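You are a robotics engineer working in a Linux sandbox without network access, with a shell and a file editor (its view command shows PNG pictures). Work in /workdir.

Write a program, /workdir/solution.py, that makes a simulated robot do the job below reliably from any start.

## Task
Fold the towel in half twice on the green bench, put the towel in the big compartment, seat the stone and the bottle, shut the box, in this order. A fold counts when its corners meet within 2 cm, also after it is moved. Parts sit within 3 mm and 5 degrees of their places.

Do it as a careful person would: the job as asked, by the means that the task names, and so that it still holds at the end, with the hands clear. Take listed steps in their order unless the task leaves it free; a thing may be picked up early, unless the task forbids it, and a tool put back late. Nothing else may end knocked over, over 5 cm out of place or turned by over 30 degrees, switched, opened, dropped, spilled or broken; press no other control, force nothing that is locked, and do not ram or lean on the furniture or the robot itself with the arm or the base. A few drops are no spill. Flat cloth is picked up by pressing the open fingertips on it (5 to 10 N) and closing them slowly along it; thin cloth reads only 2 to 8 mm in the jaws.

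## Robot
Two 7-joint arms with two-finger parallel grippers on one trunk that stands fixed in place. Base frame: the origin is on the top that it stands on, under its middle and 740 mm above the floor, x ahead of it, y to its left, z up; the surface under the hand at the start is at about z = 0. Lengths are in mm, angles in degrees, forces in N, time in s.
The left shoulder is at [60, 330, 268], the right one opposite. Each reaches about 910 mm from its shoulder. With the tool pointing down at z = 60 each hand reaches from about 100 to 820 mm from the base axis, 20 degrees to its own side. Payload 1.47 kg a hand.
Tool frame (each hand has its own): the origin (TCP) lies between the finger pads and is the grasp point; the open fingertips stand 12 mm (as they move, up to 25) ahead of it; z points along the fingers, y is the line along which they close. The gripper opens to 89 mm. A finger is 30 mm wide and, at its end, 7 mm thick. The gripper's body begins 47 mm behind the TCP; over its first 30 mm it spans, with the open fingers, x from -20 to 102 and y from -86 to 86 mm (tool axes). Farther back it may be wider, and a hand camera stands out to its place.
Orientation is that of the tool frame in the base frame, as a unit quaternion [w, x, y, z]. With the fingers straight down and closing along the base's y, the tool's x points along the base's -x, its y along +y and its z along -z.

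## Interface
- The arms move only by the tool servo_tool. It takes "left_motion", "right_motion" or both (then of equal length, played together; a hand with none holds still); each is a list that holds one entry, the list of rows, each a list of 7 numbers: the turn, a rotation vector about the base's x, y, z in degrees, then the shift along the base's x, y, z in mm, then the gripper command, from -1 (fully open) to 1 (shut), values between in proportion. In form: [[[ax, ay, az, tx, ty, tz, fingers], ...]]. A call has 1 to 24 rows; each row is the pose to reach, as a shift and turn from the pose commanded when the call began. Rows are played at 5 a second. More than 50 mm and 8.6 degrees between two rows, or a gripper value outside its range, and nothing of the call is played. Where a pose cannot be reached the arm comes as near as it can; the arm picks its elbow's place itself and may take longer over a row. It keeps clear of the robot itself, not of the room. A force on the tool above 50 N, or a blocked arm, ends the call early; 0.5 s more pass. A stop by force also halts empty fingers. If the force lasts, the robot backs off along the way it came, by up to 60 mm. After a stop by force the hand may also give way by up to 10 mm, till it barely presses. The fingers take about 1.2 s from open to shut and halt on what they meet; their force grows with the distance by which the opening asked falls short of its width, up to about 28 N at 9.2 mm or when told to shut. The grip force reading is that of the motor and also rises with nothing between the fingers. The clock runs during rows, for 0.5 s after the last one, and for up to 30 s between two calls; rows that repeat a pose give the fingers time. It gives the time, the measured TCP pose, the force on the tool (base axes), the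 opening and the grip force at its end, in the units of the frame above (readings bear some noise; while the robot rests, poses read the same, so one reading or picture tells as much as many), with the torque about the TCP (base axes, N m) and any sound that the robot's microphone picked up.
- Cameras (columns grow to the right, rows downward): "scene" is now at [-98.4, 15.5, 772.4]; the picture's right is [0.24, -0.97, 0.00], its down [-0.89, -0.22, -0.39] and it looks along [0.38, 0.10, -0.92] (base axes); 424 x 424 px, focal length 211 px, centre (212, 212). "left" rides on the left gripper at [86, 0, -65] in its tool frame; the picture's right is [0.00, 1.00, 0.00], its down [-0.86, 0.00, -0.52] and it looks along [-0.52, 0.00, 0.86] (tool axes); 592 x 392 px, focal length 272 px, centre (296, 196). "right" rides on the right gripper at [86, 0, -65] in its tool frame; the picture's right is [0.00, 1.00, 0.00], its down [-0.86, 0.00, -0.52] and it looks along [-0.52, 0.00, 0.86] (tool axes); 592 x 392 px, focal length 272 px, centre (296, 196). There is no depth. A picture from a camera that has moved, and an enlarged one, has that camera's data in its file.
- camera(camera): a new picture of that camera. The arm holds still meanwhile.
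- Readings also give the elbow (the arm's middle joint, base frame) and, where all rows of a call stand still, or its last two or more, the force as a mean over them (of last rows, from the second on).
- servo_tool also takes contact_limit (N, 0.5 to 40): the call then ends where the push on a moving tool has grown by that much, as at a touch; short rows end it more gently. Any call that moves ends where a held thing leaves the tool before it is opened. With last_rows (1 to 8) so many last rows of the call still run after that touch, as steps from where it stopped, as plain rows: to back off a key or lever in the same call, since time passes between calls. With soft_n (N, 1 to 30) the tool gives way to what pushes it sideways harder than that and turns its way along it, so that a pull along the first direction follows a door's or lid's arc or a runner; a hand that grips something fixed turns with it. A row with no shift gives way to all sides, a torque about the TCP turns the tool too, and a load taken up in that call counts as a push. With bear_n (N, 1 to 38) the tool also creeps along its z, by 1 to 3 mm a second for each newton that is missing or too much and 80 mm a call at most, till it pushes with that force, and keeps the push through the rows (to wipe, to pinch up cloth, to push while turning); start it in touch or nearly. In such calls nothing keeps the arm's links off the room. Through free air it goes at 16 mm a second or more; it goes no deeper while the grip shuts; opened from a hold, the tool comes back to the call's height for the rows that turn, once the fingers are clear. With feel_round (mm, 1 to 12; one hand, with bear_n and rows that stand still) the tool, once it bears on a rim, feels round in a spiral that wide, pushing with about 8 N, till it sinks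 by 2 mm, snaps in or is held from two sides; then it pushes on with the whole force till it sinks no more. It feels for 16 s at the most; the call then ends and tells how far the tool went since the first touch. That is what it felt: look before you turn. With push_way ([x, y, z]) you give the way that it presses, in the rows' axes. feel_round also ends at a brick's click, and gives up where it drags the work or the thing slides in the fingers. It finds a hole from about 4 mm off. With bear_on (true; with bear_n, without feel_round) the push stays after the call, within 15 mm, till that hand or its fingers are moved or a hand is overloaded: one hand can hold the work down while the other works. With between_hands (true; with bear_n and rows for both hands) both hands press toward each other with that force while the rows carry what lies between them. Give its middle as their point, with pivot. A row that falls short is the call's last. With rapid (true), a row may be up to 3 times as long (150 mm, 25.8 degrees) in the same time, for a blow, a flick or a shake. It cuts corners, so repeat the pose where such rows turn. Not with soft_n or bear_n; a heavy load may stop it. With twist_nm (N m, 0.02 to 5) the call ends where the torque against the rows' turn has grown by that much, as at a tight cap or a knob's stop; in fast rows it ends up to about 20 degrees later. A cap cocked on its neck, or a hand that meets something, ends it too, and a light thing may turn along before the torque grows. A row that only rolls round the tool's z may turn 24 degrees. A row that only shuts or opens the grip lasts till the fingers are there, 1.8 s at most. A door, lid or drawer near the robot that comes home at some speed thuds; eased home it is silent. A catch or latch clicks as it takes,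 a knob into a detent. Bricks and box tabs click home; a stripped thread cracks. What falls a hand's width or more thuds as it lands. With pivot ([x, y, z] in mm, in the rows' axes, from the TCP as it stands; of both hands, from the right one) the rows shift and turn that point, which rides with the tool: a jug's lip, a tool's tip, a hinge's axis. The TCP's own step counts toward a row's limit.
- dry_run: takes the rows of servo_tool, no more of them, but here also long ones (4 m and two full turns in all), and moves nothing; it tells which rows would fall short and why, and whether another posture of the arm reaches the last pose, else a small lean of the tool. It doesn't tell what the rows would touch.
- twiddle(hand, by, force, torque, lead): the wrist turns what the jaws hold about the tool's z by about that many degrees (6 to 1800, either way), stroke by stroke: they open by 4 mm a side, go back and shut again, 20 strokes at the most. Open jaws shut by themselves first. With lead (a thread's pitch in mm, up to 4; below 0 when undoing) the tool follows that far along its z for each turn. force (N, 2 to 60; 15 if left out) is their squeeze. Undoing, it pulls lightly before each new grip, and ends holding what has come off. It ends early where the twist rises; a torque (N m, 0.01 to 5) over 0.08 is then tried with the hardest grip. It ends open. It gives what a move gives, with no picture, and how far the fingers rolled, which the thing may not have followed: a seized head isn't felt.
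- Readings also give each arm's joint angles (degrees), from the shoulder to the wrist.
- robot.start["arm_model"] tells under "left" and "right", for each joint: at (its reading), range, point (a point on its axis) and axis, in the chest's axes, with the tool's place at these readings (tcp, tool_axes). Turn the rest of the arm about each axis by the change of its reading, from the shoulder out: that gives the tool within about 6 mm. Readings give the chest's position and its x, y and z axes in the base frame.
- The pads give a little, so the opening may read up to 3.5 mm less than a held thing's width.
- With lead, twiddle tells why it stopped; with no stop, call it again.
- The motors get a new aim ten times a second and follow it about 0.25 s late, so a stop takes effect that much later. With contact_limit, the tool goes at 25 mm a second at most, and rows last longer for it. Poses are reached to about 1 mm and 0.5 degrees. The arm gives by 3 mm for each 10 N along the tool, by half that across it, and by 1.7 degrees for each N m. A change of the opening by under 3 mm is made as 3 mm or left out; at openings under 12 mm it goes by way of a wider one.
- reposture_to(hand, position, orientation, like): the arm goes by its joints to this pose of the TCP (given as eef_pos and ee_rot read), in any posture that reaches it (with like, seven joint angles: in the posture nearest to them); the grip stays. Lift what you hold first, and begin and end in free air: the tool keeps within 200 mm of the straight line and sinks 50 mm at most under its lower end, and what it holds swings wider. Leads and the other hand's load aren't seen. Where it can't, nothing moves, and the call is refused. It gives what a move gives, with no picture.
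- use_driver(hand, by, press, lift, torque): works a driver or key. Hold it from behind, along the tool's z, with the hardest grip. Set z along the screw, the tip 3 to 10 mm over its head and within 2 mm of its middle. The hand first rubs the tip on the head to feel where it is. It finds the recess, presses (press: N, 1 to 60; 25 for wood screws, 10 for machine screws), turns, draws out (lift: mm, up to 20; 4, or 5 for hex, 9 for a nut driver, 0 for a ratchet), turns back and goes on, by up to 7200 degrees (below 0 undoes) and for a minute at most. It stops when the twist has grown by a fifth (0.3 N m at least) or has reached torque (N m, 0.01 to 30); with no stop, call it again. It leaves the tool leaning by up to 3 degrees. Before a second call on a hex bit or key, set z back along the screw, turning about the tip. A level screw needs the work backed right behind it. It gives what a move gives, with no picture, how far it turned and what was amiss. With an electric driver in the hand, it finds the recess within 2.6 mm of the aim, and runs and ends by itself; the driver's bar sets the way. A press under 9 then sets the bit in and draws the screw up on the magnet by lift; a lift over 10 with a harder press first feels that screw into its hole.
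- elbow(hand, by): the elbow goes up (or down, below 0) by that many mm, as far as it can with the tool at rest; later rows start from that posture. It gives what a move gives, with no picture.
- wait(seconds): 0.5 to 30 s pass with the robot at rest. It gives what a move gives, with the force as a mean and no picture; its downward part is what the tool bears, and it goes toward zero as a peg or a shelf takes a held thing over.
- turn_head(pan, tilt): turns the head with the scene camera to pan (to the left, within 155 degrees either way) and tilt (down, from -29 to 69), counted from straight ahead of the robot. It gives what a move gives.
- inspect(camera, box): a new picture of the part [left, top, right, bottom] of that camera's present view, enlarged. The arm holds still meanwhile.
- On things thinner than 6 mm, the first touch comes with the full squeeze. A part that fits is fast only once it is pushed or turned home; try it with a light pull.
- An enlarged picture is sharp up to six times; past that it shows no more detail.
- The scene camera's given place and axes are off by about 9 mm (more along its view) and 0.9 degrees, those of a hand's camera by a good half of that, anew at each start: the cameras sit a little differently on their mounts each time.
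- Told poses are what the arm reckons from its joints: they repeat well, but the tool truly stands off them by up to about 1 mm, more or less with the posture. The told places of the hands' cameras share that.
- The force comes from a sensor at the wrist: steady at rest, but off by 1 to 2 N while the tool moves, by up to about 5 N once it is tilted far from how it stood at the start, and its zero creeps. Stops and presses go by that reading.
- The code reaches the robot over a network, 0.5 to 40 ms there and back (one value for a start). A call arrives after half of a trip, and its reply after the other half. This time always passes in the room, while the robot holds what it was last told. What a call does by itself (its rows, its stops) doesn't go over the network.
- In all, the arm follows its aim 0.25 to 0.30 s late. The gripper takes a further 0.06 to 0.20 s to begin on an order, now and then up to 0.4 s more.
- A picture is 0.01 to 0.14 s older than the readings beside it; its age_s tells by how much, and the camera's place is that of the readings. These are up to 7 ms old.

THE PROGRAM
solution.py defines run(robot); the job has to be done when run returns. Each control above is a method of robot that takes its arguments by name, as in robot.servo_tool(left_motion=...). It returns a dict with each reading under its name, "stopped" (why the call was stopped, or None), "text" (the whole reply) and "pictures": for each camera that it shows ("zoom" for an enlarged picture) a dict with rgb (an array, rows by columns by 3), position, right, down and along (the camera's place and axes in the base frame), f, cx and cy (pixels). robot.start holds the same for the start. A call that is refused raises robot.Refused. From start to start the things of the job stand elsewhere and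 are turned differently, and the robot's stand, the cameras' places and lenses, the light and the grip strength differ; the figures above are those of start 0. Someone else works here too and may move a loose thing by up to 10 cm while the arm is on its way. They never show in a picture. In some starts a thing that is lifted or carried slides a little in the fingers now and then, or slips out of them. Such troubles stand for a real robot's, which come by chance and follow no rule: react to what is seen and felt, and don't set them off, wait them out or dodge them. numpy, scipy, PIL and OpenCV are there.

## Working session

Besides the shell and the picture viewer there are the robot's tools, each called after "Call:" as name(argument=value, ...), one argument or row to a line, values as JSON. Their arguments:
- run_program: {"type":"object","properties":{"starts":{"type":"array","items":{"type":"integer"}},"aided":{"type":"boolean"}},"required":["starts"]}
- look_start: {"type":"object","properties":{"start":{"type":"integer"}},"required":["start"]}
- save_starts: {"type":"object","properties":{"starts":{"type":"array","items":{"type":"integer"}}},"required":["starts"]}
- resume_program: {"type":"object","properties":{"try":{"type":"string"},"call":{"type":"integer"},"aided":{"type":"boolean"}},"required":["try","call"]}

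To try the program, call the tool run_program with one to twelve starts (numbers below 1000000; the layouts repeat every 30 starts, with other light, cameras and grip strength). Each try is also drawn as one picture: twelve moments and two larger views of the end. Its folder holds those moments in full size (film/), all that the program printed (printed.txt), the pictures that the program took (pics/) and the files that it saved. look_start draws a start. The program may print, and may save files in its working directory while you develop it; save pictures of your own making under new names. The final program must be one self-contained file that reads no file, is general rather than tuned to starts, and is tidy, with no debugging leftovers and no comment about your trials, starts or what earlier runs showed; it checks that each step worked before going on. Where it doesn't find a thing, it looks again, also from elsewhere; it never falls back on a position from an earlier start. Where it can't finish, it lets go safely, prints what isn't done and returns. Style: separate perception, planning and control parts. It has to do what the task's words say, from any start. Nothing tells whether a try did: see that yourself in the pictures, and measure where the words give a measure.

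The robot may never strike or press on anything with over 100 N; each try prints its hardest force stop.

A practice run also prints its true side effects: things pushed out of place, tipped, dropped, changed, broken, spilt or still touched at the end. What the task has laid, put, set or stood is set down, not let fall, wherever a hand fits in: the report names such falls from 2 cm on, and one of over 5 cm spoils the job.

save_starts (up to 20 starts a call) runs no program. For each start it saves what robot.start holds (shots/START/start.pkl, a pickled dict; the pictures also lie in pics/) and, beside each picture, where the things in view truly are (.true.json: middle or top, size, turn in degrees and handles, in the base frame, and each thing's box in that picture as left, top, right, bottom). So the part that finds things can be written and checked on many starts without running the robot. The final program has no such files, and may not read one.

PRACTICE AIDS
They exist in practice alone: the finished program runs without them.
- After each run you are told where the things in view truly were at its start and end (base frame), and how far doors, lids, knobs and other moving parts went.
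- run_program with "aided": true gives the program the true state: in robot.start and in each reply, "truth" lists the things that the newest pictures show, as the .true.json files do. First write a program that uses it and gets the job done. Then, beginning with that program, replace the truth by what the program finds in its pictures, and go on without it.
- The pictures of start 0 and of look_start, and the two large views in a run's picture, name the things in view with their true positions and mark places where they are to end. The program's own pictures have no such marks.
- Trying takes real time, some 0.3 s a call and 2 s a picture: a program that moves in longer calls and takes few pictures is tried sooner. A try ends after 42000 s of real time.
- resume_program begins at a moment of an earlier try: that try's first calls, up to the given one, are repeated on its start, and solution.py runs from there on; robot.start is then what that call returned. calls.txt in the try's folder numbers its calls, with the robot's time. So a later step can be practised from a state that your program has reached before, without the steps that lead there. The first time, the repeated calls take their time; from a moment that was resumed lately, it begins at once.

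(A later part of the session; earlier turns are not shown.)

```bash
cd /workdir; cat src/i_parts.py src/g_parts.py
```

```text
class Packer:
    """Handles the stone, the bottle and the lid."""

    def __init__(self, place):
        self.place, self.arms, self.eyes = place, place.arms, place.eyes
        self.hand = self.name = self.hold = self.width = self.first_fit = None

    @property
    def held(self):
        return Thing(self.name, self.arms.pose(self.hand).then(self.hold))

    @property
    def holding(self):
        return self.name is not None and -4.0 < self.arms.width(self.hand) - self.width < 3.0

    def _check_grip(self):
        if not self.holding:
            raise Trouble(f"the {self.name} is not in the fingers")

    def _approach(self, name, plan):
        """Takes a hand over a thing till a second look, from there if it can be, bears out where it is. Returns the carry."""
        place, unmoved = self.place, False
        for _ in range(5):
            before = place.things[name]
            carry = plan(before)
            if carry is None:
                raise Trouble(f"no hand gets at the {name}")
            place.rest(other(carry.hand))
            place.rise(carry.hand)
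            self.arms.grip({carry.hand: min(carry.width + FINGER_ROOM, FULL_OPENING)})
            place.travel(carry.hand, before.pose.then(carry.grip).shifted(HOVER[name] * UP))
            if before.floor > 0:
                return carry
            seen = place.recognise(self.eyes.look(carry.hand), before)
            if unmoved and not seen:
                return carry
            now = place.things[name] if seen else place.measure(name)
            if name == "bottle" and before.upright and now.upright:
                now.pose.axes = before.pose.axes
            unmoved = norm(now.centre - before.centre) < 8 and abs(wrap(now.yaw - before.yaw)) < 8
            if unmoved and seen:
                return carry
        raise Trouble(f"the {name} is not seen clearly from above")

    def _take(self, name, plan):
        """Takes a thing as `plan(thing)` says and brings it over its goal, which is returned."""
        arms, carry = self.arms, self._approach(name, plan)
        hand, thing = carry.hand, self.place.things[name]
        arms.settle(hand, thing.pose.then(carry.grip).shifted(42.0 * UP))
        arms.shift(hand, -42.0 * UP, step=6.0, contact_limit=6.0)
        if arms.pose(hand).point[2] - thing.pose.then(carry.grip).point[2] > 8.0:
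            raise Trouble(f"the fingers met something beside the {name}")
        self.hand, self.name, self.width = hand, name, carry.width
        self.hold = carry.grip.inverse()
        arms.grip({hand: 0.0})
        self.hold.point[[0, 2]] = arms.pose(hand).inward(thing.pose.point)[[0, 2]]
        self._check_grip()
        self.first_fit = fit_held(self.eyes.look(hand), arms.pose(hand), self.held)
        arms.shift(hand, HOVER[name] * UP, step=20.0)
        self._check_grip()
        self.place.travel(hand, carry.goal.then(carry.grip).shifted(HOVER[name] * UP), self.held)
        return carry.goal

    def _look_at_hold(self):
        """Takes into account how the thing has slid in the fingers. Returns the picture."""
        self._check_grip()
        view, tool = self.eyes.look(self.hand), self.arms.pose(self.hand)
        slide = fit_held(view, tool, self.held, self.first_fit) - self.first_fit
        across_view = np.cross(slide[:3], unit(tool.inward(view.pose.point) - self.hold.point))
        if norm(across_view) > 0.7 or norm(slide[:3]) > 3.0 or norm(slide[3:]) > (0.6 if self.name == "lid" else 2.5):
            note("SLID", slide)
            self.hold = slid(self.hold, slide)
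        return view

    def _height_over(self, goal):
        self._check_grip()
        return self.held.pose.point[2] - goal.point[2]

    def _poise(self, goal, height):
        self.arms.settle(self.hand, goal.then(self.hold.inverse()).shifted(height * UP))

    def _lower(self, goal, beyond=6.0):
        """Brings the thing straight down towards `goal` till it touches."""
        self.arms.shift(self.hand, -(self._height_over(goal) + beyond) * UP, step=3.0, contact_limit=4.0)

    def _aim_at_pocket(self, goal):
        """Looks at the box from where the hand is. Returns the goal, moved as the box is seen to lie, or None."""
        known, view = self.place.things["box"], self._look_at_hold()
        box = known if self.name == "lid" else fit_pocket(view, known, self.held)
        if box is None:
            return None
        note("box again", box.centre - known.centre, box.yaw - known.yaw)
        self.place.things["box"] = box
        return box.pose.then(known.pose.inverse().then(goal))

    def _press_home(self, goal):
        """Feels for the seat if the thing bears on its rim, and presses it all the way down."""
        arms, hand = self.arms, self.hand
        rim = (HULLS["box"][:, 2].max() if self.name == "lid" else INSERT_TOP) - goal.point[2]
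        for pushes_left in (2, 1, 0):
            height = self._height_over(goal)
            note("high", height, arms.force(hand), self.held.pose.point - goal.point)
            if height < (1.0 if pushes_left else 2.5):
                return
            if height > rim + 2.5 or not pushes_left:
                raise Trouble(f"the {self.name} does not go into its place")
            way = {"feel_round": 4.0} if height > rim - 3.0 and pushes_left == 2 else {"soft_n": 1.5}
            arms.play({hand: [arms.aim[hand]] * 8}, bear_n=10.0, push_way=[0.0, 0.0, -1.0], **way)

    def _let_go(self):
        arms, hand, thing = self.arms, self.hand, self.held
        rest = standing if thing.upright or thing.name != "bottle" else lying
        self.place.things[self.name] = Thing(self.name, rest(thing.centre, thing.yaw, max(thing.floor, 0.0) * self.holding))
        self.name = None
        arms.grip({hand: min(arms.width(hand) + 9.0, FULL_OPENING)})
        arms.shift(hand, np.clip(190.0 - arms.aim[hand].point[2], 1.0, HOVER[thing.name]) * UP, step=30.0)

    def _set_down(self, goal):
        self._look_at_hold()
        self._poise(goal, 36.0)
        self._lower(goal, 15.0)
        self._let_go()

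    def free_hand(self):
        """After a mishap: sets down on a free spot what is still held, or else notes where it was lost."""
        place, arms, hand = self.place, self.arms, self.hand
        for _ in range(3):
            if not self.holding:
                break
            try:
                arms.shift(hand, max(HOVER[self.name] + 10 - self.held.floor, 1.0) * UP, step=20.0)
                grip = self.hold.inverse()
                carries = (best_goal(self.name, hand, grip, self.width, goals, costs, place.room)
                           for goals, costs in handy_poses(self.held, place.things["box"], place.room))
                goal = next((carry.goal for carry in carries if carry), place.things[self.name].pose)
                place.travel(hand, goal.then(grip).shifted(HOVER[self.name] * UP), self.held)
                self._set_down(goal)
            except Trouble:
                continue
        if self.holding:
            self._lower(standing(self.held.centre, 0.0))
        if self.name:
            self._let_go()

    def _sits(self, name):
        """Whether a look from above shows the thing in its seat."""
        box = self.place.things["box"]
        seat = Thing(name, seat_poses(name, box)[0])
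        view = self.place.look_at(at_height(box.centre, 40.0))
        if name == "lid":
            lid, support = fit_thing([view], "shut box", (*box.centre, box.yaw))
            return support > 0.8 and looks_right(view, Thing(name, lid.pose.at(seat.floor)))
        if self.place.recognise(view, box):
            seat = Thing(name, seat_poses(name, self.place.things["box"])[0])
        top = HULLS[name][HULLS[name][:, 2] == HULLS[name][:, 2].max()]
        shares = [share_of(view, "stone" if name == "stone" else "towel", seat.pose.outward(top * [part, part, 1])) for part in (0.3, 0.6)]
        return min(shares) > 0.7

    def put_aside(self, name, plan):
        """Moves a thing to the spot that `plan(thing)` finds for it."""
        try:
            self._set_down(self._take(name, plan))
        finally:
            self.free_hand()

    def clear(self, name, leeway_of):
        """Takes a thing out of the way, after the small ones that lie where the lid is to go. Returns whether that could be done."""
        place = self.place

        def plan(thing, *ignored):
            return plan_parking(thing, leeway_of, place.room.without(*ignored))

        def beside(spot, small, points):
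            return np.minimum(leeway_of(small, points), spot.distance(points).min(-1) - 45)

        for _ in range(8):
            thing = place.things.get(name)
            if thing is None or place.towel.covers(thing.prism) or leeway_of(name, thing.prism.lattice(15)) > 0:
                return True
            with contextlib.suppress(Trouble):
                thing = place.measure(name)
                if name == "lid" and (carry := plan(thing, "stone", "bottle")):
                    for small in ("stone", "bottle"):
                        self.clear(small, partial(beside, Thing(name, carry.goal).prism))
                if plan(thing) is None:
                    break
                self.put_aside(name, plan)
        return False

    def seat(self, name):
        """One try at taking a thing from where it lies into its place in the box."""
        place = self.place

        def to_seat(thing):
            return plan_seating(thing, place.things["box"], place.room)

        def to_free_spot(thing):
            return plan_relay(thing, place.things["box"], place.room)

        for _ in range(4):
            thing = place.measure(name)
            if to_seat(thing):
                break
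            unseated = [place.things[later] for later in list(SEATS)[list(SEATS).index(name):] if later in place.things]
            movable = filter(to_free_spot, sorted(unseated, key=lambda near: near is not thing and near.prism.distance(thing.centre)))
            self.put_aside(next(movable, thing).name, to_free_spot)
        place.measure("box")
        try:
            goal = self._aim_at_pocket(self._take(name, to_seat))
            if goal is None:
                raise Trouble("the box is not where it was")
            self._poise(goal, 36.0)
            goal = self._aim_at_pocket(goal) or goal
            self._poise(goal, 20.0)
            self._lower(goal)
            self._press_home(goal)
            self._let_go()
        finally:
            self.free_hand()
        if not self._sits(name):
            raise Trouble(f"the {name} is not seen in its place")


# ======================================================================================
# Planning: looking, and moving the rigid things
# ======================================================================================

HOVER = {"stone": 90.0, "bottle": 90.0, "lid": 110.0}
LEEWAY = {"stone": 50.0, "bottle": 80.0, "lid": 12.0}
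FINGER_ROOM = 26.0


def looking_posture(hand, target, distance, room, joints, avoid=None):
    """The posture nearest to `joints` in which the hand's camera looks at `target`, well away from the point `avoid`."""
    yaws, pitches = np.array(list(itertools.product(range(0, 360, 15), (22, 36, 8, -10)))).T
    axes = tool_axes(yaws, pitches)
    cameras = target - axes @ (distance * unit([-0.34, 0, 0.94]))
    postures = upright_posture(hand, Pose(cameras - axes @ [86.0, 0, -65.0], axes))
    margins = np.minimum(posture_gap(hand, postures, room, resting_posture(other(hand))) - 15, posture_margin(hand, postures, room) - 4)
    costs = (np.abs(postures - joints) @ [1, 1, 0, 1, 0.5, 0.5, 0.4]) + 6 * np.abs(pitches - 22)
    if avoid is not None:
        costs = costs + 15 * (0.45 * distance - norm(cameras - avoid)).clip(0)
    return postures[np.argmin(np.where(margins > 0, costs, np.inf))] if margins.max() > 0 else None


def grips_of(thing, seating):
    """The ways to hold a thing: poses of the tool in the thing's axes, the widths held and a cost for each."""
    if seating and (thing.floor > 0 or not thing.upright):
        ways = []
    elif not thing.upright:
        ways = [(yaw, pitch, 45 if yaw % 180 else 28) for yaw in range(0, 360, 90) for pitch in range(-60, 61, 15)]
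    elif thing.name != "stone":
        pitches = (0, 14, -14, 28, -28, 42, -42)[:5 if seating else 7]
        ways = itertools.product(range(0, 360, 15), pitches, [30 if thing.name == "lid" else 28])
    elif seating:
        ways = itertools.product((0, 180), (0, 8, -8, 16, -16), [25])
    else:
        ways = [(yaw, pitch, 75 if yaw % 180 else 25) for yaw in range(0, 360, 90) for pitch in range(-42, 43, 7)]
    yaws, pitches, widths = np.array(list(ways), float).reshape(-1, 3).T
    lowest = 17.0 if thing.name == "lid" else 14.0 if seating else 6.0
    tips = (lowest + 14.0 * np.abs(np.sin(np.radians(pitches))))[:, None] * UP
    axes = tool_axes(yaws, pitches)
    grips = Pose(tips - axes[..., 2] * tip_length(widths)[:, None], axes)
    if not thing.upright:
        body = np.outer(widths == 28, [1, 0, 0]) * (8 * axes[:, :1, 2] - 7)
        grips = lying(np.zeros(2), 0).inverse().then(grips.shifted(body))
    return grips, widths, np.abs(pitches) + 0.4 * (widths - 25)


def access(hand, tools, room, opening, hover):
    """How well the hand gets down to each of these poses; positive where it can."""
    opening = np.minimum(opening, FULL_OPENING)
    points = gripper_points(opening)
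    margins = [np.minimum(3 * things_gap(tools, points, [*room.prisms.values(), *FEET]), 40.0),
               40 * (things_gap(tools, points, [disc((0, 0), 2000.0)]) - 1.5), -400 * (tools.axes[..., 2, 2] + 0.4)]
    return np.min(margins + [posture_margin(hand, upright_posture(hand, tools.shifted(lift * UP)), room, opening)
                             for lift in (0.0, hover)], axis=0)


def seat_poses(name, box):
    """The poses in which a thing sits in its place; round and even things have several."""
    yaws = np.arange(0, 360, 15 if name == "bottle" else 180)
    return box.pose.then(Pose(np.tile(SEATS[name], (len(yaws), 1)), turn(2, yaws)))


@dataclass
class Carry:
    hand: str
    grip: Pose
    width: float
    goal: Pose
    worth: float


def best_goal(name, hand, grip, width, goals, goal_costs, room):
    """The carry to the best of `goals` for a thing that is held in a given way, or None."""
    setting = access(hand, goals.then(grip), room.without(name).with_open_box(), width + 8, HOVER[name])
    worth = np.where(setting > 0, 2 * np.minimum(setting, 15) - goal_costs, -np.inf)
    return Carry(hand, grip, width, goals[worth.argmax()], worth.max()) if setting.max() > 0 else None


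def plan_carry(thing, goals, goal_costs, room, seating=False):
    """The best hand and grip to take a thing to one of `goals`, or None."""
    grips, widths, costs = grips_of(thing, seating)
    beneath = [name for name, prism in room.prisms.items() if name != "box" and prism.distance(thing.centre) < 0]
    best = None
    for hand in HANDS if len(widths) else ():
        taking = access(hand, thing.pose.then(grips), room.without(thing.name, *beneath).with_open_box(),
                        widths + FINGER_ROOM, HOVER[thing.name])
        merits = taking - costs
        for index in sorted(np.flatnonzero(taking > 0), key=lambda index: -merits[index])[:4500 // len(goals.point)]:
            if best and best.worth >= merits[index] + 25 - np.min(goal_costs):
                break
            carry = best_goal(thing.name, hand, grips[index], widths[index], goals, goal_costs - merits[index], room)
            if carry and (best is None or carry.worth > best.worth):
                best = carry
    return best


def plan_seating(thing, box, room):
    return plan_carry(thing, seat_poses(thing.name, box), 0.0, room, seating=True)


def free_poses(thing, room, cost_of, limit=np.inf):
    """Batches of (poses, costs) of a thing on free parts of the bench, from the cheapest up to a limit.

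    `cost_of` judges the points that the thing would cover. A bottle on its side may also stay so, at the last.
    """
    big = thing.name == "lid"
    yaws, spots = thing.yaw + np.arange(0, 360, 15 if big else 45), room.bench.lattice(20 if big else 35)
    spots = spots[room.without(thing.name).clearance(spots) > min(thing.prism.size) / 2]
    spots, yaws = np.tile(spots, (len(yaws), 1)), np.repeat(yaws, len(spots))
    outline = Thing(thing.name, standing((0, 0), 0)).prism.lattice(32)
    points = spots[:, None] + outline @ np.swapaxes(turn(2, yaws)[:, :2, :2], 1, 2)
    neighbours = [prism.distance(points) - 26 * big for name, prism in room.without(thing.name).prisms.items() if name in SEATS]
    clearance = reduce(np.minimum, neighbours, room.without(*SEATS).clearance(points)).min(1)
    free = np.flatnonzero(clearance > (12 if big else 35))
    costs = np.full(len(spots), np.inf)
    costs[free] = cost_of(points[free]) - 0.3 * clearance[free].clip(max=40 if big else 80)
    order = np.argsort(costs)[:(costs < limit).sum()]
    order = np.r_[order[:300], order[300::len(order) // 900 + 1]] if thing.upright else order[:300]
    for rest in [standing] + [lying] * (not thing.upright):
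        for batch in np.array_split(order, len(order) // 150 + 1) if len(order) else ():
            yield rest(spots[batch], yaws[batch]), costs[batch]


def handy_poses(thing, target, room):
    """Free poses that both hands reach well, above all the one that is nearer to the thing `target`."""
    near, far = sorted((point[:2] for point in SHOULDER.values()), key=lambda point: norm(point - target.centre))

    def cost_of(points):
        spots = points.mean(1)
        excess = [np.abs(norm(spots - near) - 430) - 110, np.abs(norm(spots - far) - 460) - 140, 200 - spots[:, 0]]
        return 0.2 * np.clip(excess, 0, None).sum(0)

    return free_poses(thing, room, cost_of)


def plan_relay(thing, box, room):
    """A carry to a spot on the bench, if possible one from which a hand can take the thing to its seat."""
    fallback = None
    for goals, costs in handy_poses(thing, box, room):
        carry = plan_carry(thing, goals, costs, room)
        if carry and plan_seating(Thing(thing.name, carry.goal), box, room):
            return carry
        fallback = fallback or carry
    return fallback


def plan_parking(thing, leeway_of, room):
    """A carry that takes a thing out of the way, or to where a second one does, or at least farther off; else None.

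    `leeway_of` tells for a thing's name and the points that it covers how far out of the way it is.
    """
    def cost_of(points):
        shared = np.max([norm(points - SHOULDER[hand][:2]) for hand in HANDS], axis=0).min(-1)
        leeway = leeway_of(thing.name, points)
        return 0.3 * (850 - shared).clip(0) + 3 * (25 + LEEWAY[thing.name] / 2 - leeway).clip(0) + 1000 * (leeway < 6)

    def carries(start, batches):
        return filter(None, (plan_carry(start, goals, costs, room) for goals, costs in batches))

    clear = list(free_poses(thing, room, cost_of, 900.0))
    relays = (relay for relay in carries(thing, handy_poses(thing, thing, room)) if any(carries(Thing(thing.name, relay.goal), clear)))
    farther = free_poses(thing, room, cost_of, cost_of(thing.prism.lattice(32)) - 80.0)
    return next(itertools.chain(carries(thing, clear), relays if clear else (), carries(thing, farther)), None)
```

```bash
cd /workdir; for s in 216 221 229; do echo == $s; sed -n '/INSIDE/,$p' runs/208_start$s/log.txt | grep -v "STOP servo" | cut -c1-150 | head -50; done
```

```text
== 216
[369 556s] INSIDE 0.72 22767.19
[369 556s] TOWEL inside top 30 [[279,85,10],[278,89,13],[278,89,7],[279,88,9]] 3 6
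[386 582s] STOP reposture_to stopped (right hand): the held thing left the tool
[386 584s] TROUBLE stopped (right hand): the held thing left the tool; the commanded pose is now the measured one
[404 608s] SLID [-0.4 -0.   0.1  0.3  4.6  0.6]
[464 706s] SLID [-0.3  0.  -0.   0.1  3.6  0.2]
[548 845s] SLID [-0.8 -0.  -0.6  0.2 10.5  2.1]
[556 858s] TROUBLE no hand gets at the stone
[627 961s] TROUBLE stopped in row 5 (right hand): the held thing left the tool; the commanded pose is now the measured one
[645 986s] SLID [-0.3  0.   2.9 -1.4 11.6 -1.6]
[705 1076s] TROUBLE stopped in row 5 (left hand): the held thing left the tool; the commanded pose is now the measured one
[728 1116s] SLID [ 0.4 -0.   0.1 -0.2  0.3  1. ]
[755 1163s] SLID [-0.4  0.  -0.9  0.3  1.5  0.1]
[815 1260s] SLID [-0.4 -0.   2.  -0.1  7.3 -0.2]
[837 1299s] SLID [ 1.7 -0.   2.9 -0.4 -0.4 -0.9]
[846 1312s] TROUBLE no hand gets at the stone
[861 1332s] TROUBLE stopped in row 6 (right hand): the held thing left the tool; the commanded pose is now the measured one
[881 1359s] SLID [ 1.5  0.   4.1 -0.6  2.4 -0.7]
[940 1458s] SLID [ 0.4 -0.   1.   0.4  2.7  1. ]
[962 1495s] SLID [ 2.8  0.   2.  -0.9  1.5 -0.3]
[977 1521s] TROUBLE the fingers met something beside the lid
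[993 1544s] SLID [-0.3 -0.  -0.1 -0.4  1.  -0.9]
[1043 1628s] TROUBLE the stone is not in the fingers
[1094 1715s] TROUBLE the fingers met something beside the stone
[1123 1763s] TROUBLE the stone is not in the fingers
[1189 1868s] SLID [-2.3  0.   5.1 -0.3  9.6 -0.9]
[1214 1906s] SLID [ 0.5 -0.   8.1  0.5 10.6 -0.1]
[1239 1949s] SLID [ 0.6  0.   2.2 -0.2  3.8 -0.1]
[1303 2061s] SLID [-0.8  0.   0.2 -0.3  1.9 -0.8]
[1313 2080s] TROUBLE no hand gets at the stone
[1361 2164s] SLID [-0.7  0.   1.8  0.2  5.4 -0. ]
[1416 2252s] SLID [-0.3  0.  -0.1 -0.1  2.4 -0.1]
[1440 2292s] SLID [ 0.2  0.   2.1  0.3 -8.3  1.8]
[1488 2372s] TROUBLE the stone is not in the fingers
[1492 2379s] TOWEL end top 23 [[292,85,10],[293,90,13],[292,88,7],[293,88,9]] 3 6
== 221
[612 983s] INSIDE 2.7 22927.34
[612 983s] TOWEL inside top 38 [[183,-536,7],[176,-537,9],[175,-536,11],[184,-552,16]] 7 19
[626 1003s] SLID [-0.5  0.4  3.9 -0.   0.4  0. ]
[646 1032s] STOP reposture_to stopped (left hand): the held thing left the tool
[646 1032s] TEXT heard: thud
[646 1035s] TROUBLE stopped (left hand): the held thing left the tool; the commanded pose is now the measured one
[666 1070s] SLID [-0.   0.3  4.2  0.  -0.2  0. ]
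[683 1095s] TROUBLE stopped in row 5 (left hand): the held thing left the tool; the commanded pose is now the measured one
[760 1222s] TROUBLE stopped in row 5 (left hand): the held thing left the tool; the commanded pose is now the measured one
[775 1248s] TROUBLE stopped in row 5 (left hand): the held thing left the tool; the commanded pose is now the measured one
[813 1313s] STOP reposture_to stopped (left hand): the held thing left the tool
[813 1313s] TEXT heard: thud
[813 1315s] TROUBLE stopped (left hand): the held thing left the tool; the commanded pose is now the measured one
[831 1346s] STOP reposture_to stopped (left hand): the held thing left the tool
[831 1348s] TROUBLE stopped (left hand): the held thing left the tool; the commanded pose is now the measured one
[889 1440s] TROUBLE stopped in row 5 (left hand): the held thing left the tool; the commanded pose is now the measured one
[905 1469s] SLID [ 0.2  0.2  0.8 -0.  -0.4  0. ]
[974 1579s] TROUBLE no hand gets at the stone
[1052 1708s] SLID [-0.6 -0.4  2.  -0.  -0.8 -0. ]
[1060 1723s] TROUBLE no hand gets at the stone
[1149 1865s] TROUBLE no hand gets at the stone
[1162 1887s] TROUBLE stopped in row 5 (left hand): the held thing left the tool; the commanded pose is now the measured one
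[1181 1919s] SLID [ 0.1 -0.1  2.6 -0.   0.5 -0. ]
[1254 2044s] TROUBLE no hand gets at the stone
[1255 2047s] TOWEL end top 38 [[183,-536,7],[176,-537,9],[175,-536,11],[184,-552,16]] 7 19
== 229
[357 550s] INSIDE -10.96 23272.66
[357 550s] TOWEL inside top 30 [[279,-498,13],[294,-490,7],[285,-495,9],[288,-498,11]] 8 18
[369 573s] TROUBLE the lid is not in the fingers
[437 694s] SLID [-0.3  0.   5.7  0.5 -0.  -0.2]
[459 734s] STOP reposture_to stopped (left hand): the held thing left the tool
[459 734s] TEXT heard: thud
[459 736s] TROUBLE stopped (left hand): the held thing left the tool; the commanded pose is now the measured one
[510 819s] TROUBLE stopped in row 2 (left hand): the held thing left the tool; the commanded pose is now the measured one
[577 941s] TROUBLE the lid is not in the fingers
[598 976s] SLID [ 0.1  0.   0.6  0.   0.2 15.1]
[622 1018s] SLID [ 2.6  0.   0.2  0.1  0.3 -3.4]
[678 1122s] TROUBLE no hand gets at the stone
[746 1236s] SLID [-3.5  0.  -0.1 -0.3 -0.2 -0.1]
[777 1292s] TROUBLE no hand gets at the stone
[841 1406s] TROUBLE stopped in row 5 (left hand): the held thing left the tool; the commanded pose is now the measured one
[863 1442s] STOP reposture_to stopped (left hand): the held thing left the tool
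[863 1442s] TEXT heard: thud
[863 1444s] TROUBLE stopped (left hand): the held thing left the tool; the commanded pose is now the measured one
[884 1482s] TROUBLE stopped in row 5 (left hand): the held thing left the tool; the commanded pose is now the measured one
[994 1677s] TROUBLE no hand gets at the stone
[1012 1708s] STOP reposture_to stopped (left hand): the held thing left the tool
[1012 1710s] TROUBLE stopped (left hand): the held thing left the tool; the commanded pose is now the measured one
[1109 1883s] STOP reposture_to stopped (left hand): the held thing left the tool
[1109 1883s] TEXT heard: thud
[1109 1885s] TROUBLE stopped (left hand): the held thing left the tool; the commanded pose is now the measured one
[1113 1891s] TOWEL end top 30 [[279,-498,13],[294,-490,7],[285,-495,9],[288,-498,11]] 8 18
```

```bash
cd /workdir; cat dev/off.py; cat src/h_control.py
```

```text
from views import *
def room_of(path):
    d=pickle.load(open('/workdir/runs/'+path,'rb')); things={n:Thing(n,Pose(**p)) for n,p in d['things'].items()}
    p,n=d['wall']; return Room(Rect(**d['bench']),[(p+20*n,n)],{k:t.prism for k,t in things.items()},[]),things


# ======================================================================================
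# Control
# ======================================================================================

def persist(step, tries):
    """Repeats a step, which looks anew each time, till it goes through."""
    for tries_left in range(tries - 1, -1, -1):
        try:
            return step()
        except Trouble:
            if not tries_left:
                raise


class Arms:
    """Moves the arms and keeps the last readings and the commanded poses."""

    ROWS_PER_CALL = 21

    def __init__(self, robot):
        self.robot = robot
        self.reply = robot.start
        self.aim = {hand: self.pose(hand) for hand in HANDS}
        self.opening = {hand: min(self.width(hand) + 0.1, FULL_OPENING) for hand in HANDS}
        self.refused = []

    def pose(self, hand):
        w, x, y, z = self.reply[f"{hand}_ee_rot"]
        return Pose(np.array(self.reply[f"{hand}_eef_pos"], float), Rotation.from_quat([x, y, z, w]).as_matrix())

    def joints(self, hand):
        return np.array(self.reply[f"{hand}_joint angles"], float) * JOINT_SIGNS[hand]

    def width(self, hand):
        return float(self.reply[f"{hand}_grip_width"])

    def holds_cloth(self, hand):
        return self.opening[hand] < 1 and self.width(hand) > 0.8

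    def force(self, hand):
        return np.array(self.reply[f"{hand}_wrist_force"], float)

    def _rows(self, hand, poses, openings):
        """The rows for these poses; a hand that has fallen behind catches up over several of them."""
        aim, last, rows = self.aim[hand], self.aim[hand], []
        for pose, opening in zip(poses, openings):
            shift, swing = pose.point - last.point, turn_vector(pose.axes @ last.axes.T)
            part = 1 / max(1.0, norm(shift) / 49.0, norm(swing) / 8.5)
            last = Pose(last.point + part * shift, turn_matrix(part * swing) @ last.axes)
            rows.append([*turn_vector(last.axes @ aim.axes.T), *(last.point - aim.point), np.clip(1 - 2 * opening / FULL_OPENING, -1, 1)])
        return [np.array(rows).tolist()]

    def play(self, paths, openings=None, lenient=False, **options):
        """Plays a list of poses for each given hand. Returns whether a touch that was asked for ended it.

        With `lenient` the hands go on when something leaves their fingers or they fall a little short of a pose.
        """
        count = max(len(path) for path in paths.values())
        paths = {hand: list(path) + [path[-1]] * (count - len(path)) for hand, path in paths.items()}
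        grips = {hand: np.broadcast_to((openings or self.opening)[hand], count) for hand in paths}
        first = 0
        while first < count:
            part = slice(first, min(first + self.ROWS_PER_CALL, count))
            motions = {f"{hand}_motion": self._rows(hand, paths[hand][part], grips[hand][part]) for hand in paths}
            try:
                self.reply = self.robot.servo_tool(**motions, **options)
            except self.robot.Refused as refusal:
                raise Trouble(f"a move was refused: {refusal}")
            stopped = self.reply["stopped"] or ""
            hitch = re.search(r"row (\d+).*left the tool", stopped) if stopped else re.search(r"out of reach.*?row (\d+)", self.reply["text"])
            first = min(first + max(int(hitch[1]), 1), part.stop) if hitch else part.stop
            for hand in paths:
                self.opening[hand] = float(grips[hand][first - 1])
                lost = stopped or hitch or "bear_n" in options or "soft_n" in options
                self.aim[hand] = self.pose(hand) if lost else paths[hand][first - 1]
            if "as much as was asked" in stopped or "feel_round" in options:
                return True
            near = all(norm(self.pose(hand).point - paths[hand][first - 1].point) < (80 if stopped else 30) for hand in paths)
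            if (stopped or hitch) and not (lenient and hitch and near):
                raise Trouble(stopped or "out of reach")
        return False

    def move(self, goals, step=45.0, settle=0, **options):
        """Takes the given hands on straight ways to their goals, all arriving together."""
        count = max(len(straight(self.aim[hand], goal, step)) for hand, goal in goals.items())
        return self.play({hand: straight(self.aim[hand], goal, count=count) + [goal] * settle
                          for hand, goal in goals.items()}, **options)

    def shift(self, hand, shift, **options):
        return self.move({hand: self.aim[hand].shifted(shift)}, **options)

    def settle(self, hand, goal):
        """Moves to `goal` and takes up what the arm falls short of it."""
        self.move({hand: goal}, settle=1)
        pose = self.pose(hand)
        self.move({hand: Pose(2 * goal.point - pose.point, goal.axes @ pose.axes.T @ goal.axes)}, settle=1)

    def grip(self, openings, rows=1):
        ramps = {hand: np.linspace(self.opening[hand], opening, rows + 1)[1:] for hand, opening in openings.items()}
        self.play({hand: [self.aim[hand]] * rows for hand in openings}, ramps, lenient=True)

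    def open(self, hand):
        if self.opening[hand] < FULL_OPENING - 0.5:
            self.grip({hand: FULL_OPENING})

    def lead(self, hand, route, **options):
        """Leads the tool along the way that it takes as the arm goes through these postures."""
        legs = [np.linspace(start, goal, int(norm(goal - start) / 7) + 2)[1:] for start, goal in zip([self.joints(hand), *route], route)]
        self.play({hand: [arm_chain(hand, joints)[2] for joints in np.concatenate([*legs, [route[-1]] * 2])]}, **options)

    def reposture(self, hand, joints):
        pose = arm_chain(hand, joints)[2]
        x, y, z, w = Rotation.from_matrix(pose.axes).as_quat()
        try:
            self.reply = self.robot.reposture_to(hand=hand, position=pose.point.tolist(), orientation=[w, x, y, z],
                                                 like=(joints * JOINT_SIGNS[hand]).tolist())
        except self.robot.Refused:
            self.refused.append((hand, joints))
            self.lead(hand, [joints])
            self.refused.pop()
        arrived = norm(self.pose(hand).point - pose.point) < 4.0
        self.aim[hand] = pose if arrived else self.pose(hand)
        if self.reply["stopped"] or not arrived:
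            raise Trouble(self.reply["stopped"] or "the arm did not reach its posture")

    def raise_elbow(self, hand):
        with contextlib.suppress(self.robot.Refused):
            self.reply = self.robot.elbow(hand=hand, by=200.0)

    def wait(self, seconds):
        self.reply = self.robot.wait(seconds=seconds)


class Eyes:
    """Takes the pictures and learns how the cameras sit on their mounts."""

    def __init__(self, arms):
        self.arms = arms
        self.mounts = {name: [] for name in (*HANDS, "scene")}
        self.last = {}

    def _view(self, name, picture):
        mount = np.median(self.mounts[name], axis=0) if self.mounts[name] else np.zeros(6)
        return View(picture, mount, self.last[name].bench_tint if name in self.last else None)

    def look(self, name):
        view = self._view(name, self.arms.robot.camera(camera=name)["pictures"][name])
        if name in HANDS and self.arms.width(name) > FULL_OPENING - 1 and len(self.mounts[name]) < 7:
            mount = hand_camera_mount(view, self.arms.pose(name), self.arms.width(name))
            if mount is not None:
                self.mounts[name].append(mount)
                view = view.mounted(np.median(self.mounts[name], axis=0))
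        self.last[name] = view
        return view

    def turn_head(self, pan, tilt):
        self.arms.reply = self.arms.robot.turn_head(pan=float(pan), tilt=tilt)
        return self.look("scene")

    def enlarge(self, name, points):
        """A new picture of that part of a camera's last view in which these points lie."""
        whole = self.last[name]
        pixels, size = whole.project(points), np.array(whole.rgb.shape[1::-1])
        sides = size * min((np.ptp(pixels, axis=0) / size).max(), 1.0)
        first = ((pixels.min(0) + pixels.max(0) - sides) / 2).clip(0, size - sides)
        box = [int(value) for value in (*first, *(first + sides))]
        return self._view(name, self.arms.robot.inspect(camera=name, box=box)["pictures"]["zoom"])


class Workplace:
    """Keeps what is known about the bench and takes the hands safely about it."""

    def __init__(self, robot):
        self.arms = Arms(robot)
        self.eyes = Eyes(self.arms)
        self.bench = self.wall = self.edges = self.towel = None
        self.things = {}

    @property
    def room(self):
        prisms = {name: thing.prism for name, thing in self.things.items()}
        if self.towel is not None:
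            prisms["towel"] = self.towel.prism
        point, normal = self.wall
        return Room(self.bench, [(point + normal * (20.0 if self.eyes.mounts["scene"] else 50.0), normal)], prisms,
                    self.arms.refused)

    def _route(self, hand, joints, load=None):
        arms = self.arms
        room = self.room.without(load.name) if load else self.room
        points = arms.pose(hand).inward(load.skin) if load else None

        def gap_of(postures):
            return posture_gap(hand, postures, room, arms.joints(other(hand)), arms.width(hand), points)

        route = find_route(hand, arms.joints(hand), joints, gap_of, room)
        if route is None:
            arms.refused.append((hand, joints))
            raise Trouble(f"no clear way for the {hand} arm")
        return route

    def go(self, hand, joints, load=None):
        if abs(self.arms.joints(hand)[2]) > 45:
            self.arms.raise_elbow(hand)
        if np.abs(joints - self.arms.joints(hand)).max() > 1.0:
            for posture in self._route(hand, joints, load):
                self.arms.reposture(hand, posture)

    @staticmethod
    def _posture(hand, pose):
        joints = upright_posture(hand, pose)
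        if joint_slack(joints) < 0:
            raise Trouble(f"the {hand} arm cannot take that pose")
        return joints

    def travel(self, hand, pose, load=None):
        self.go(hand, self._posture(hand, pose), load)

    def steer(self, hand, pose):
        """Like `travel`, but slowly and with the tool led all along its way."""
        self.arms.lead(hand, self._route(hand, self._posture(hand, pose)), lenient=True)

    def rise(self, *hands):
        """Takes the hands up from the bench, round whatever part of the robot is over them."""
        for _ in range(3):
            low = {hand: self.arms.aim[hand].at(125.0) for hand in hands if self.arms.aim[hand].point[2] < 115.0}
            try:
                return low and self.arms.move(low)
            except Trouble:
                for hand in low:
                    self._give_way(hand)

    def rest(self, *hands):
        """Takes the hands out of the way; where one is in the other's way, it parts them first."""
        self.rise(*hands)
        order = sorted(hands, key=lambda hand: norm(self.arms.aim[hand].point - SHOULDER[hand]))
        for tries_left in range(5, -1, -1):
            try:
                for hand in order:
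                    self.go(hand, resting_posture(hand))
                return
            except Trouble:
                self.arms.refused[:] = [(arm, joints) for arm, joints in self.arms.refused if (joints != resting_posture(arm)).any()]
                if not tries_left:
                    raise
                (self._give_way if tries_left % 3 else self._unwind)(hand)
                order = [other(hand), hand]

    def _unwind(self, hand):
        """Leaves it to the arm to find its way out of a twisted posture."""
        swing = heading(self.arms.aim[hand].point - SHOULDER[hand])
        for radius, wrist in itertools.product((400.0, 300.0), (self.arms.joints(hand)[6] / 2, 0.0)):
            joints = tucked_posture(hand, swing, radius, 300.0, wrist)
            if posture_margin(hand, joints, self.room) > 0:
                with contextlib.suppress(Trouble):
                    return self.arms.reposture(hand, joints)

    def _give_way(self, hand):
        """Rights a hand and shifts it a little, the way that gives its arm the most room."""
        arms, aim = self.arms, self.arms.aim[hand]
        axes = turn_matrix(35 * np.cross(UP, aim.axes[:, 2])) @ aim.axes
        goals = [Pose(aim.point + 40 * unit(way), axes) for way in itertools.product((-1, 0, 1), (-1, 0, 1), (0, 1))]
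        postures = np.array([follow(hand, arms.joints(hand), [goal])[0] for goal in goals])
        margins = np.minimum(arm_margin(hand, postures, self.room.without("towel").with_open_box(), arms.width(hand)),
                             arms_gap({hand: postures, other(hand): arms.joints(other(hand))}) - 33)
        with contextlib.suppress(Trouble):
            arms.move({hand: goals[margins.argmax()]}, step=15.0, lenient=True)

    def _aim_camera(self, target, distance, avoid=None):
        """Points a hand's camera at a target from well away from the point `avoid`. Returns the hand, or None."""
        for hand in sorted(HANDS * 2, key=lambda hand: abs(norm(target - SHOULDER[hand]) - 480)):
            joints = looking_posture(hand, target, distance, self.room, self.arms.joints(hand), avoid)
            if joints is not None:
                self.rest(other(hand))
                self.rise(hand)
                with contextlib.suppress(Trouble):
                    self.go(hand, joints)
                    self.arms.open(hand)
                    return hand
        self.rest(*HANDS)
        self.overlook()
        return None

    def overlook(self):
        return self.eyes.turn_head(self.bench.centre[1] / 15 if self.bench else 0.0, 62.0)

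    def look_at(self, target, distance=340.0, avoid=None):
        hand = self._aim_camera(target, distance, avoid)
        return self.eyes.look(hand) if hand else self.eyes.enlarge("scene", target + drum(200, 0, 40))

    def scan(self, points, distance):
        """Three enlarged pictures of some points from a row of places, and then one of all that is round them."""
        arms, target = self.arms, (points.min(0) + points.max(0)) / 2
        hand = self._aim_camera(target, distance) or self._aim_camera(target, 400.0)
        if hand is None:
            raise Trouble("no hand gets a look at the towel")
        whole, start = self.eyes.look(hand), arms.aim[hand]
        shifts = np.linspace(-0.38, 0.38, 11)[:, None] * distance * start.axes[:, 1]
        ends = []
        for way in (shifts[5::-1], shifts[5:]):
            postures = follow(hand, arms.joints(hand), [start.shifted(shift) for shift in way])
            gaps = posture_gap(hand, postures, self.room, arms.joints(other(hand)))
            ends.append(way[np.cumprod(np.minimum(posture_margin(hand, postures, self.room), gaps - 10)[1:] > 0).sum()])
        views = []
        for shift in np.linspace(*ends, 3)[[0, 2, 1]]:
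            arms.move({hand: start.shifted(shift)}, settle=2, lenient=True)
            views.append(self.eyes.enlarge(hand, points - shift))
        return views + [whole]

    def _note(self, views, names):
        """Notes where the views show the named things."""
        found = [find_thing(view, name, self.bench) for view in views for name in names]
        for thing, _ in sorted(found, key=lambda match: -match[1]):
            if thing and thing.name not in self.things and all(
                    known.prism.distance(thing.centre) > 0 for known in self.things.values()):
                self.things[thing.name] = turn_insert_ahead(views, thing) if thing.name == "box" else thing

    def search(self, names, looks):
        """Looks for things anew: with the head, then with the hands wherever the bare bench has not been seen."""
        for name in names:
            self.things.pop(name, None)
        self.rest(*HANDS)
        self.overlook()
        views = overview = [self.eyes.enlarge("scene", at_height(self.bench.outward((along, 0.0)), 0.0) + drum(330, 0, 40))
                            for along in (-290.0, 0.0, 290.0)]
        unseen = replace(self.bench, size=np.subtract(self.bench.size, 60)).lattice(20)
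        for looks_left in range(looks, -1, -1):
            self._note(views, [name for name in names if name not in self.things])
            for view in views:
                points = at_height(unseen, 0.0)
                unseen = unseen[(view.sample(view.material("bench"), view.project(points)) < 0.5) | (view.pixel_size(points) > 2.4)]
            hidden = unseen[self.room.without("towel").clearance(unseen) > 12]
            if set(names) <= set(self.things) or not len(hidden) or not looks_left:
                break
            near = norm(hidden[:, None] - hidden) < 130
            spot = hidden[near[near.sum(1).argmax()]].mean(0)
            views = [self.look_at(at_height(spot, 0.0))]
            unseen = unseen[norm(unseen - spot) > 110]
        return overview

    def measure(self, name):
        """Looks at a thing from near by; searches the bench, the box and the lid if it is not where it was."""
        if name not in self.things or not self.look_round(self.things[name]):
            last = self.things.get(name)
            self.search([name], 10)
            guesses = [self.things[name]] if name in self.things else []
            guesses += [Thing(name, standing(prism.centre, last.yaw if last else 0.0))
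                        for prism in self.room.without(name, "stone", "bottle").prisms.values()]
            if not any(self.look_round(guess) for guess in guesses):
                raise Trouble(f"the {name} was not found")
        return self.things[name]

    def look_round(self, guess):
        """Looks for a thing near a guess, from two sides if need be. Returns whether it is found."""
        name, target = guess.name, at_height(guess.centre, 20.0)
        distance = 340.0 if name in ("box", "lid") else 270.0
        views = []
        for _ in range(2):
            views.append(self.look_at(target, distance, views[0].pose.point if views else None))
            if self.recognise(views[-1], guess):
                return True
        thing = name != "box" and locate_roughly(views, name, guess.centre, guess.yaw)
        if thing:
            self.things[name] = thing
        return bool(thing)

    def recognise(self, view, guess):
        """Notes where a view shows a thing lying on the bare bench near a guess. Returns whether it does."""
        name = guess.name
        thing, support = fit_thing([view], name, (*guess.centre, guess.yaw), standing if guess.upright else lying)
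        if support < 0.6 or not looks_right(view, thing):
            thing, _ = find_thing(view, name, disc(guess.centre, 250.0))
        others = self.room.without(name, "towel", "stone", "bottle").prisms.values() if name != "box" else ()
        if thing is None or any(prism.distance(thing.prism.lattice(20)).min() < -6 for prism in others):
            return False
        self.things[name] = turn_insert_ahead([view], thing) if name == "box" else thing
        return True

    def _spot_towel(self):
        """Roughly where the towel is, as the head sees it, or else a hand from over the box or the bench."""
        self.rest(*HANDS)
        spots = [self.things["box"].centre, *(self.bench.outward((along, 0.0)) for along in (0.0, -380.0, 380.0))]
        for view in itertools.chain([self.overlook()], (self.look_at(at_height(spot, 0.0), 500.0) for spot in spots)):
            with contextlib.suppress(Trouble):
                return Towel([view], self.bench).prism.centre
        raise Trouble("the towel is not on the bench")

    def find_towel(self, near=None):
        """Looks at the towel till nearly all of its outline has been seen against the bench, and then scans it."""
        near, views = self._spot_towel() if near is None else near, []
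        for _ in range(3):
            views.append(self.look_at(at_height(near, 0.0), 500.0, views[-1].pose.point if views else None))
            self.towel = Towel(views, self.bench)
            if (~self.towel.free).sum() < 60:
                break
            near = (self.towel.prism.centre + self.towel.outline[~self.towel.free].mean(0)) / 2
        self._note(views, [name for name in SEATS if name not in self.things])
        rim = self.towel.outline + 25 * unit(self.towel.outline - self.towel.prism.centre)
        distance = np.clip(1.15 * norm(np.array(self.towel.prism.size)), 360.0, 500.0)
        self.towel = Towel(self.scan(at_height(rim, 5.0), distance) + views * (len(views) > 1), self.bench)
        return self.towel

    def _learn_mount(self, hand):
        """Shows a hand's camera its open fingers before one background after another. Returns the views."""
        self.arms.open(hand)
        views = []
        for wrist in (0.0, 100.0, -100.0, 50.0, -50.0):
            if min(len(self.eyes.mounts[hand]), len(views)) < 3:
                self.go(hand, np.r_[resting_posture(hand)[:6], wrist])
                views.append(self.eyes.look(hand))
        self.rest(hand)
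        return views

    def survey(self):
        self.bench, self.wall = find_bench(self.overlook())
        self.rest(*HANDS)
        side_views = [view for hand in HANDS for view in self._learn_mount(hand)]
        self.bench, self.wall = find_bench(self.overlook())
        overview = self.search(["box", "lid"], 5)
        self.eyes.mounts["scene"] = [scene_camera_mount(overview, [self.measure("lid"), self.measure("box")])]
        self.eyes.last["scene"] = self.eyes.last["scene"].mounted(self.eyes.mounts["scene"][0])
        self.bench, self.wall = find_bench(self.eyes.last["scene"])
        self.edges = open_edges(side_views, self.bench, self.wall)
        self.search(["stone", "bottle"], 5)
```

View /workdir/runs/208_start229/film.png

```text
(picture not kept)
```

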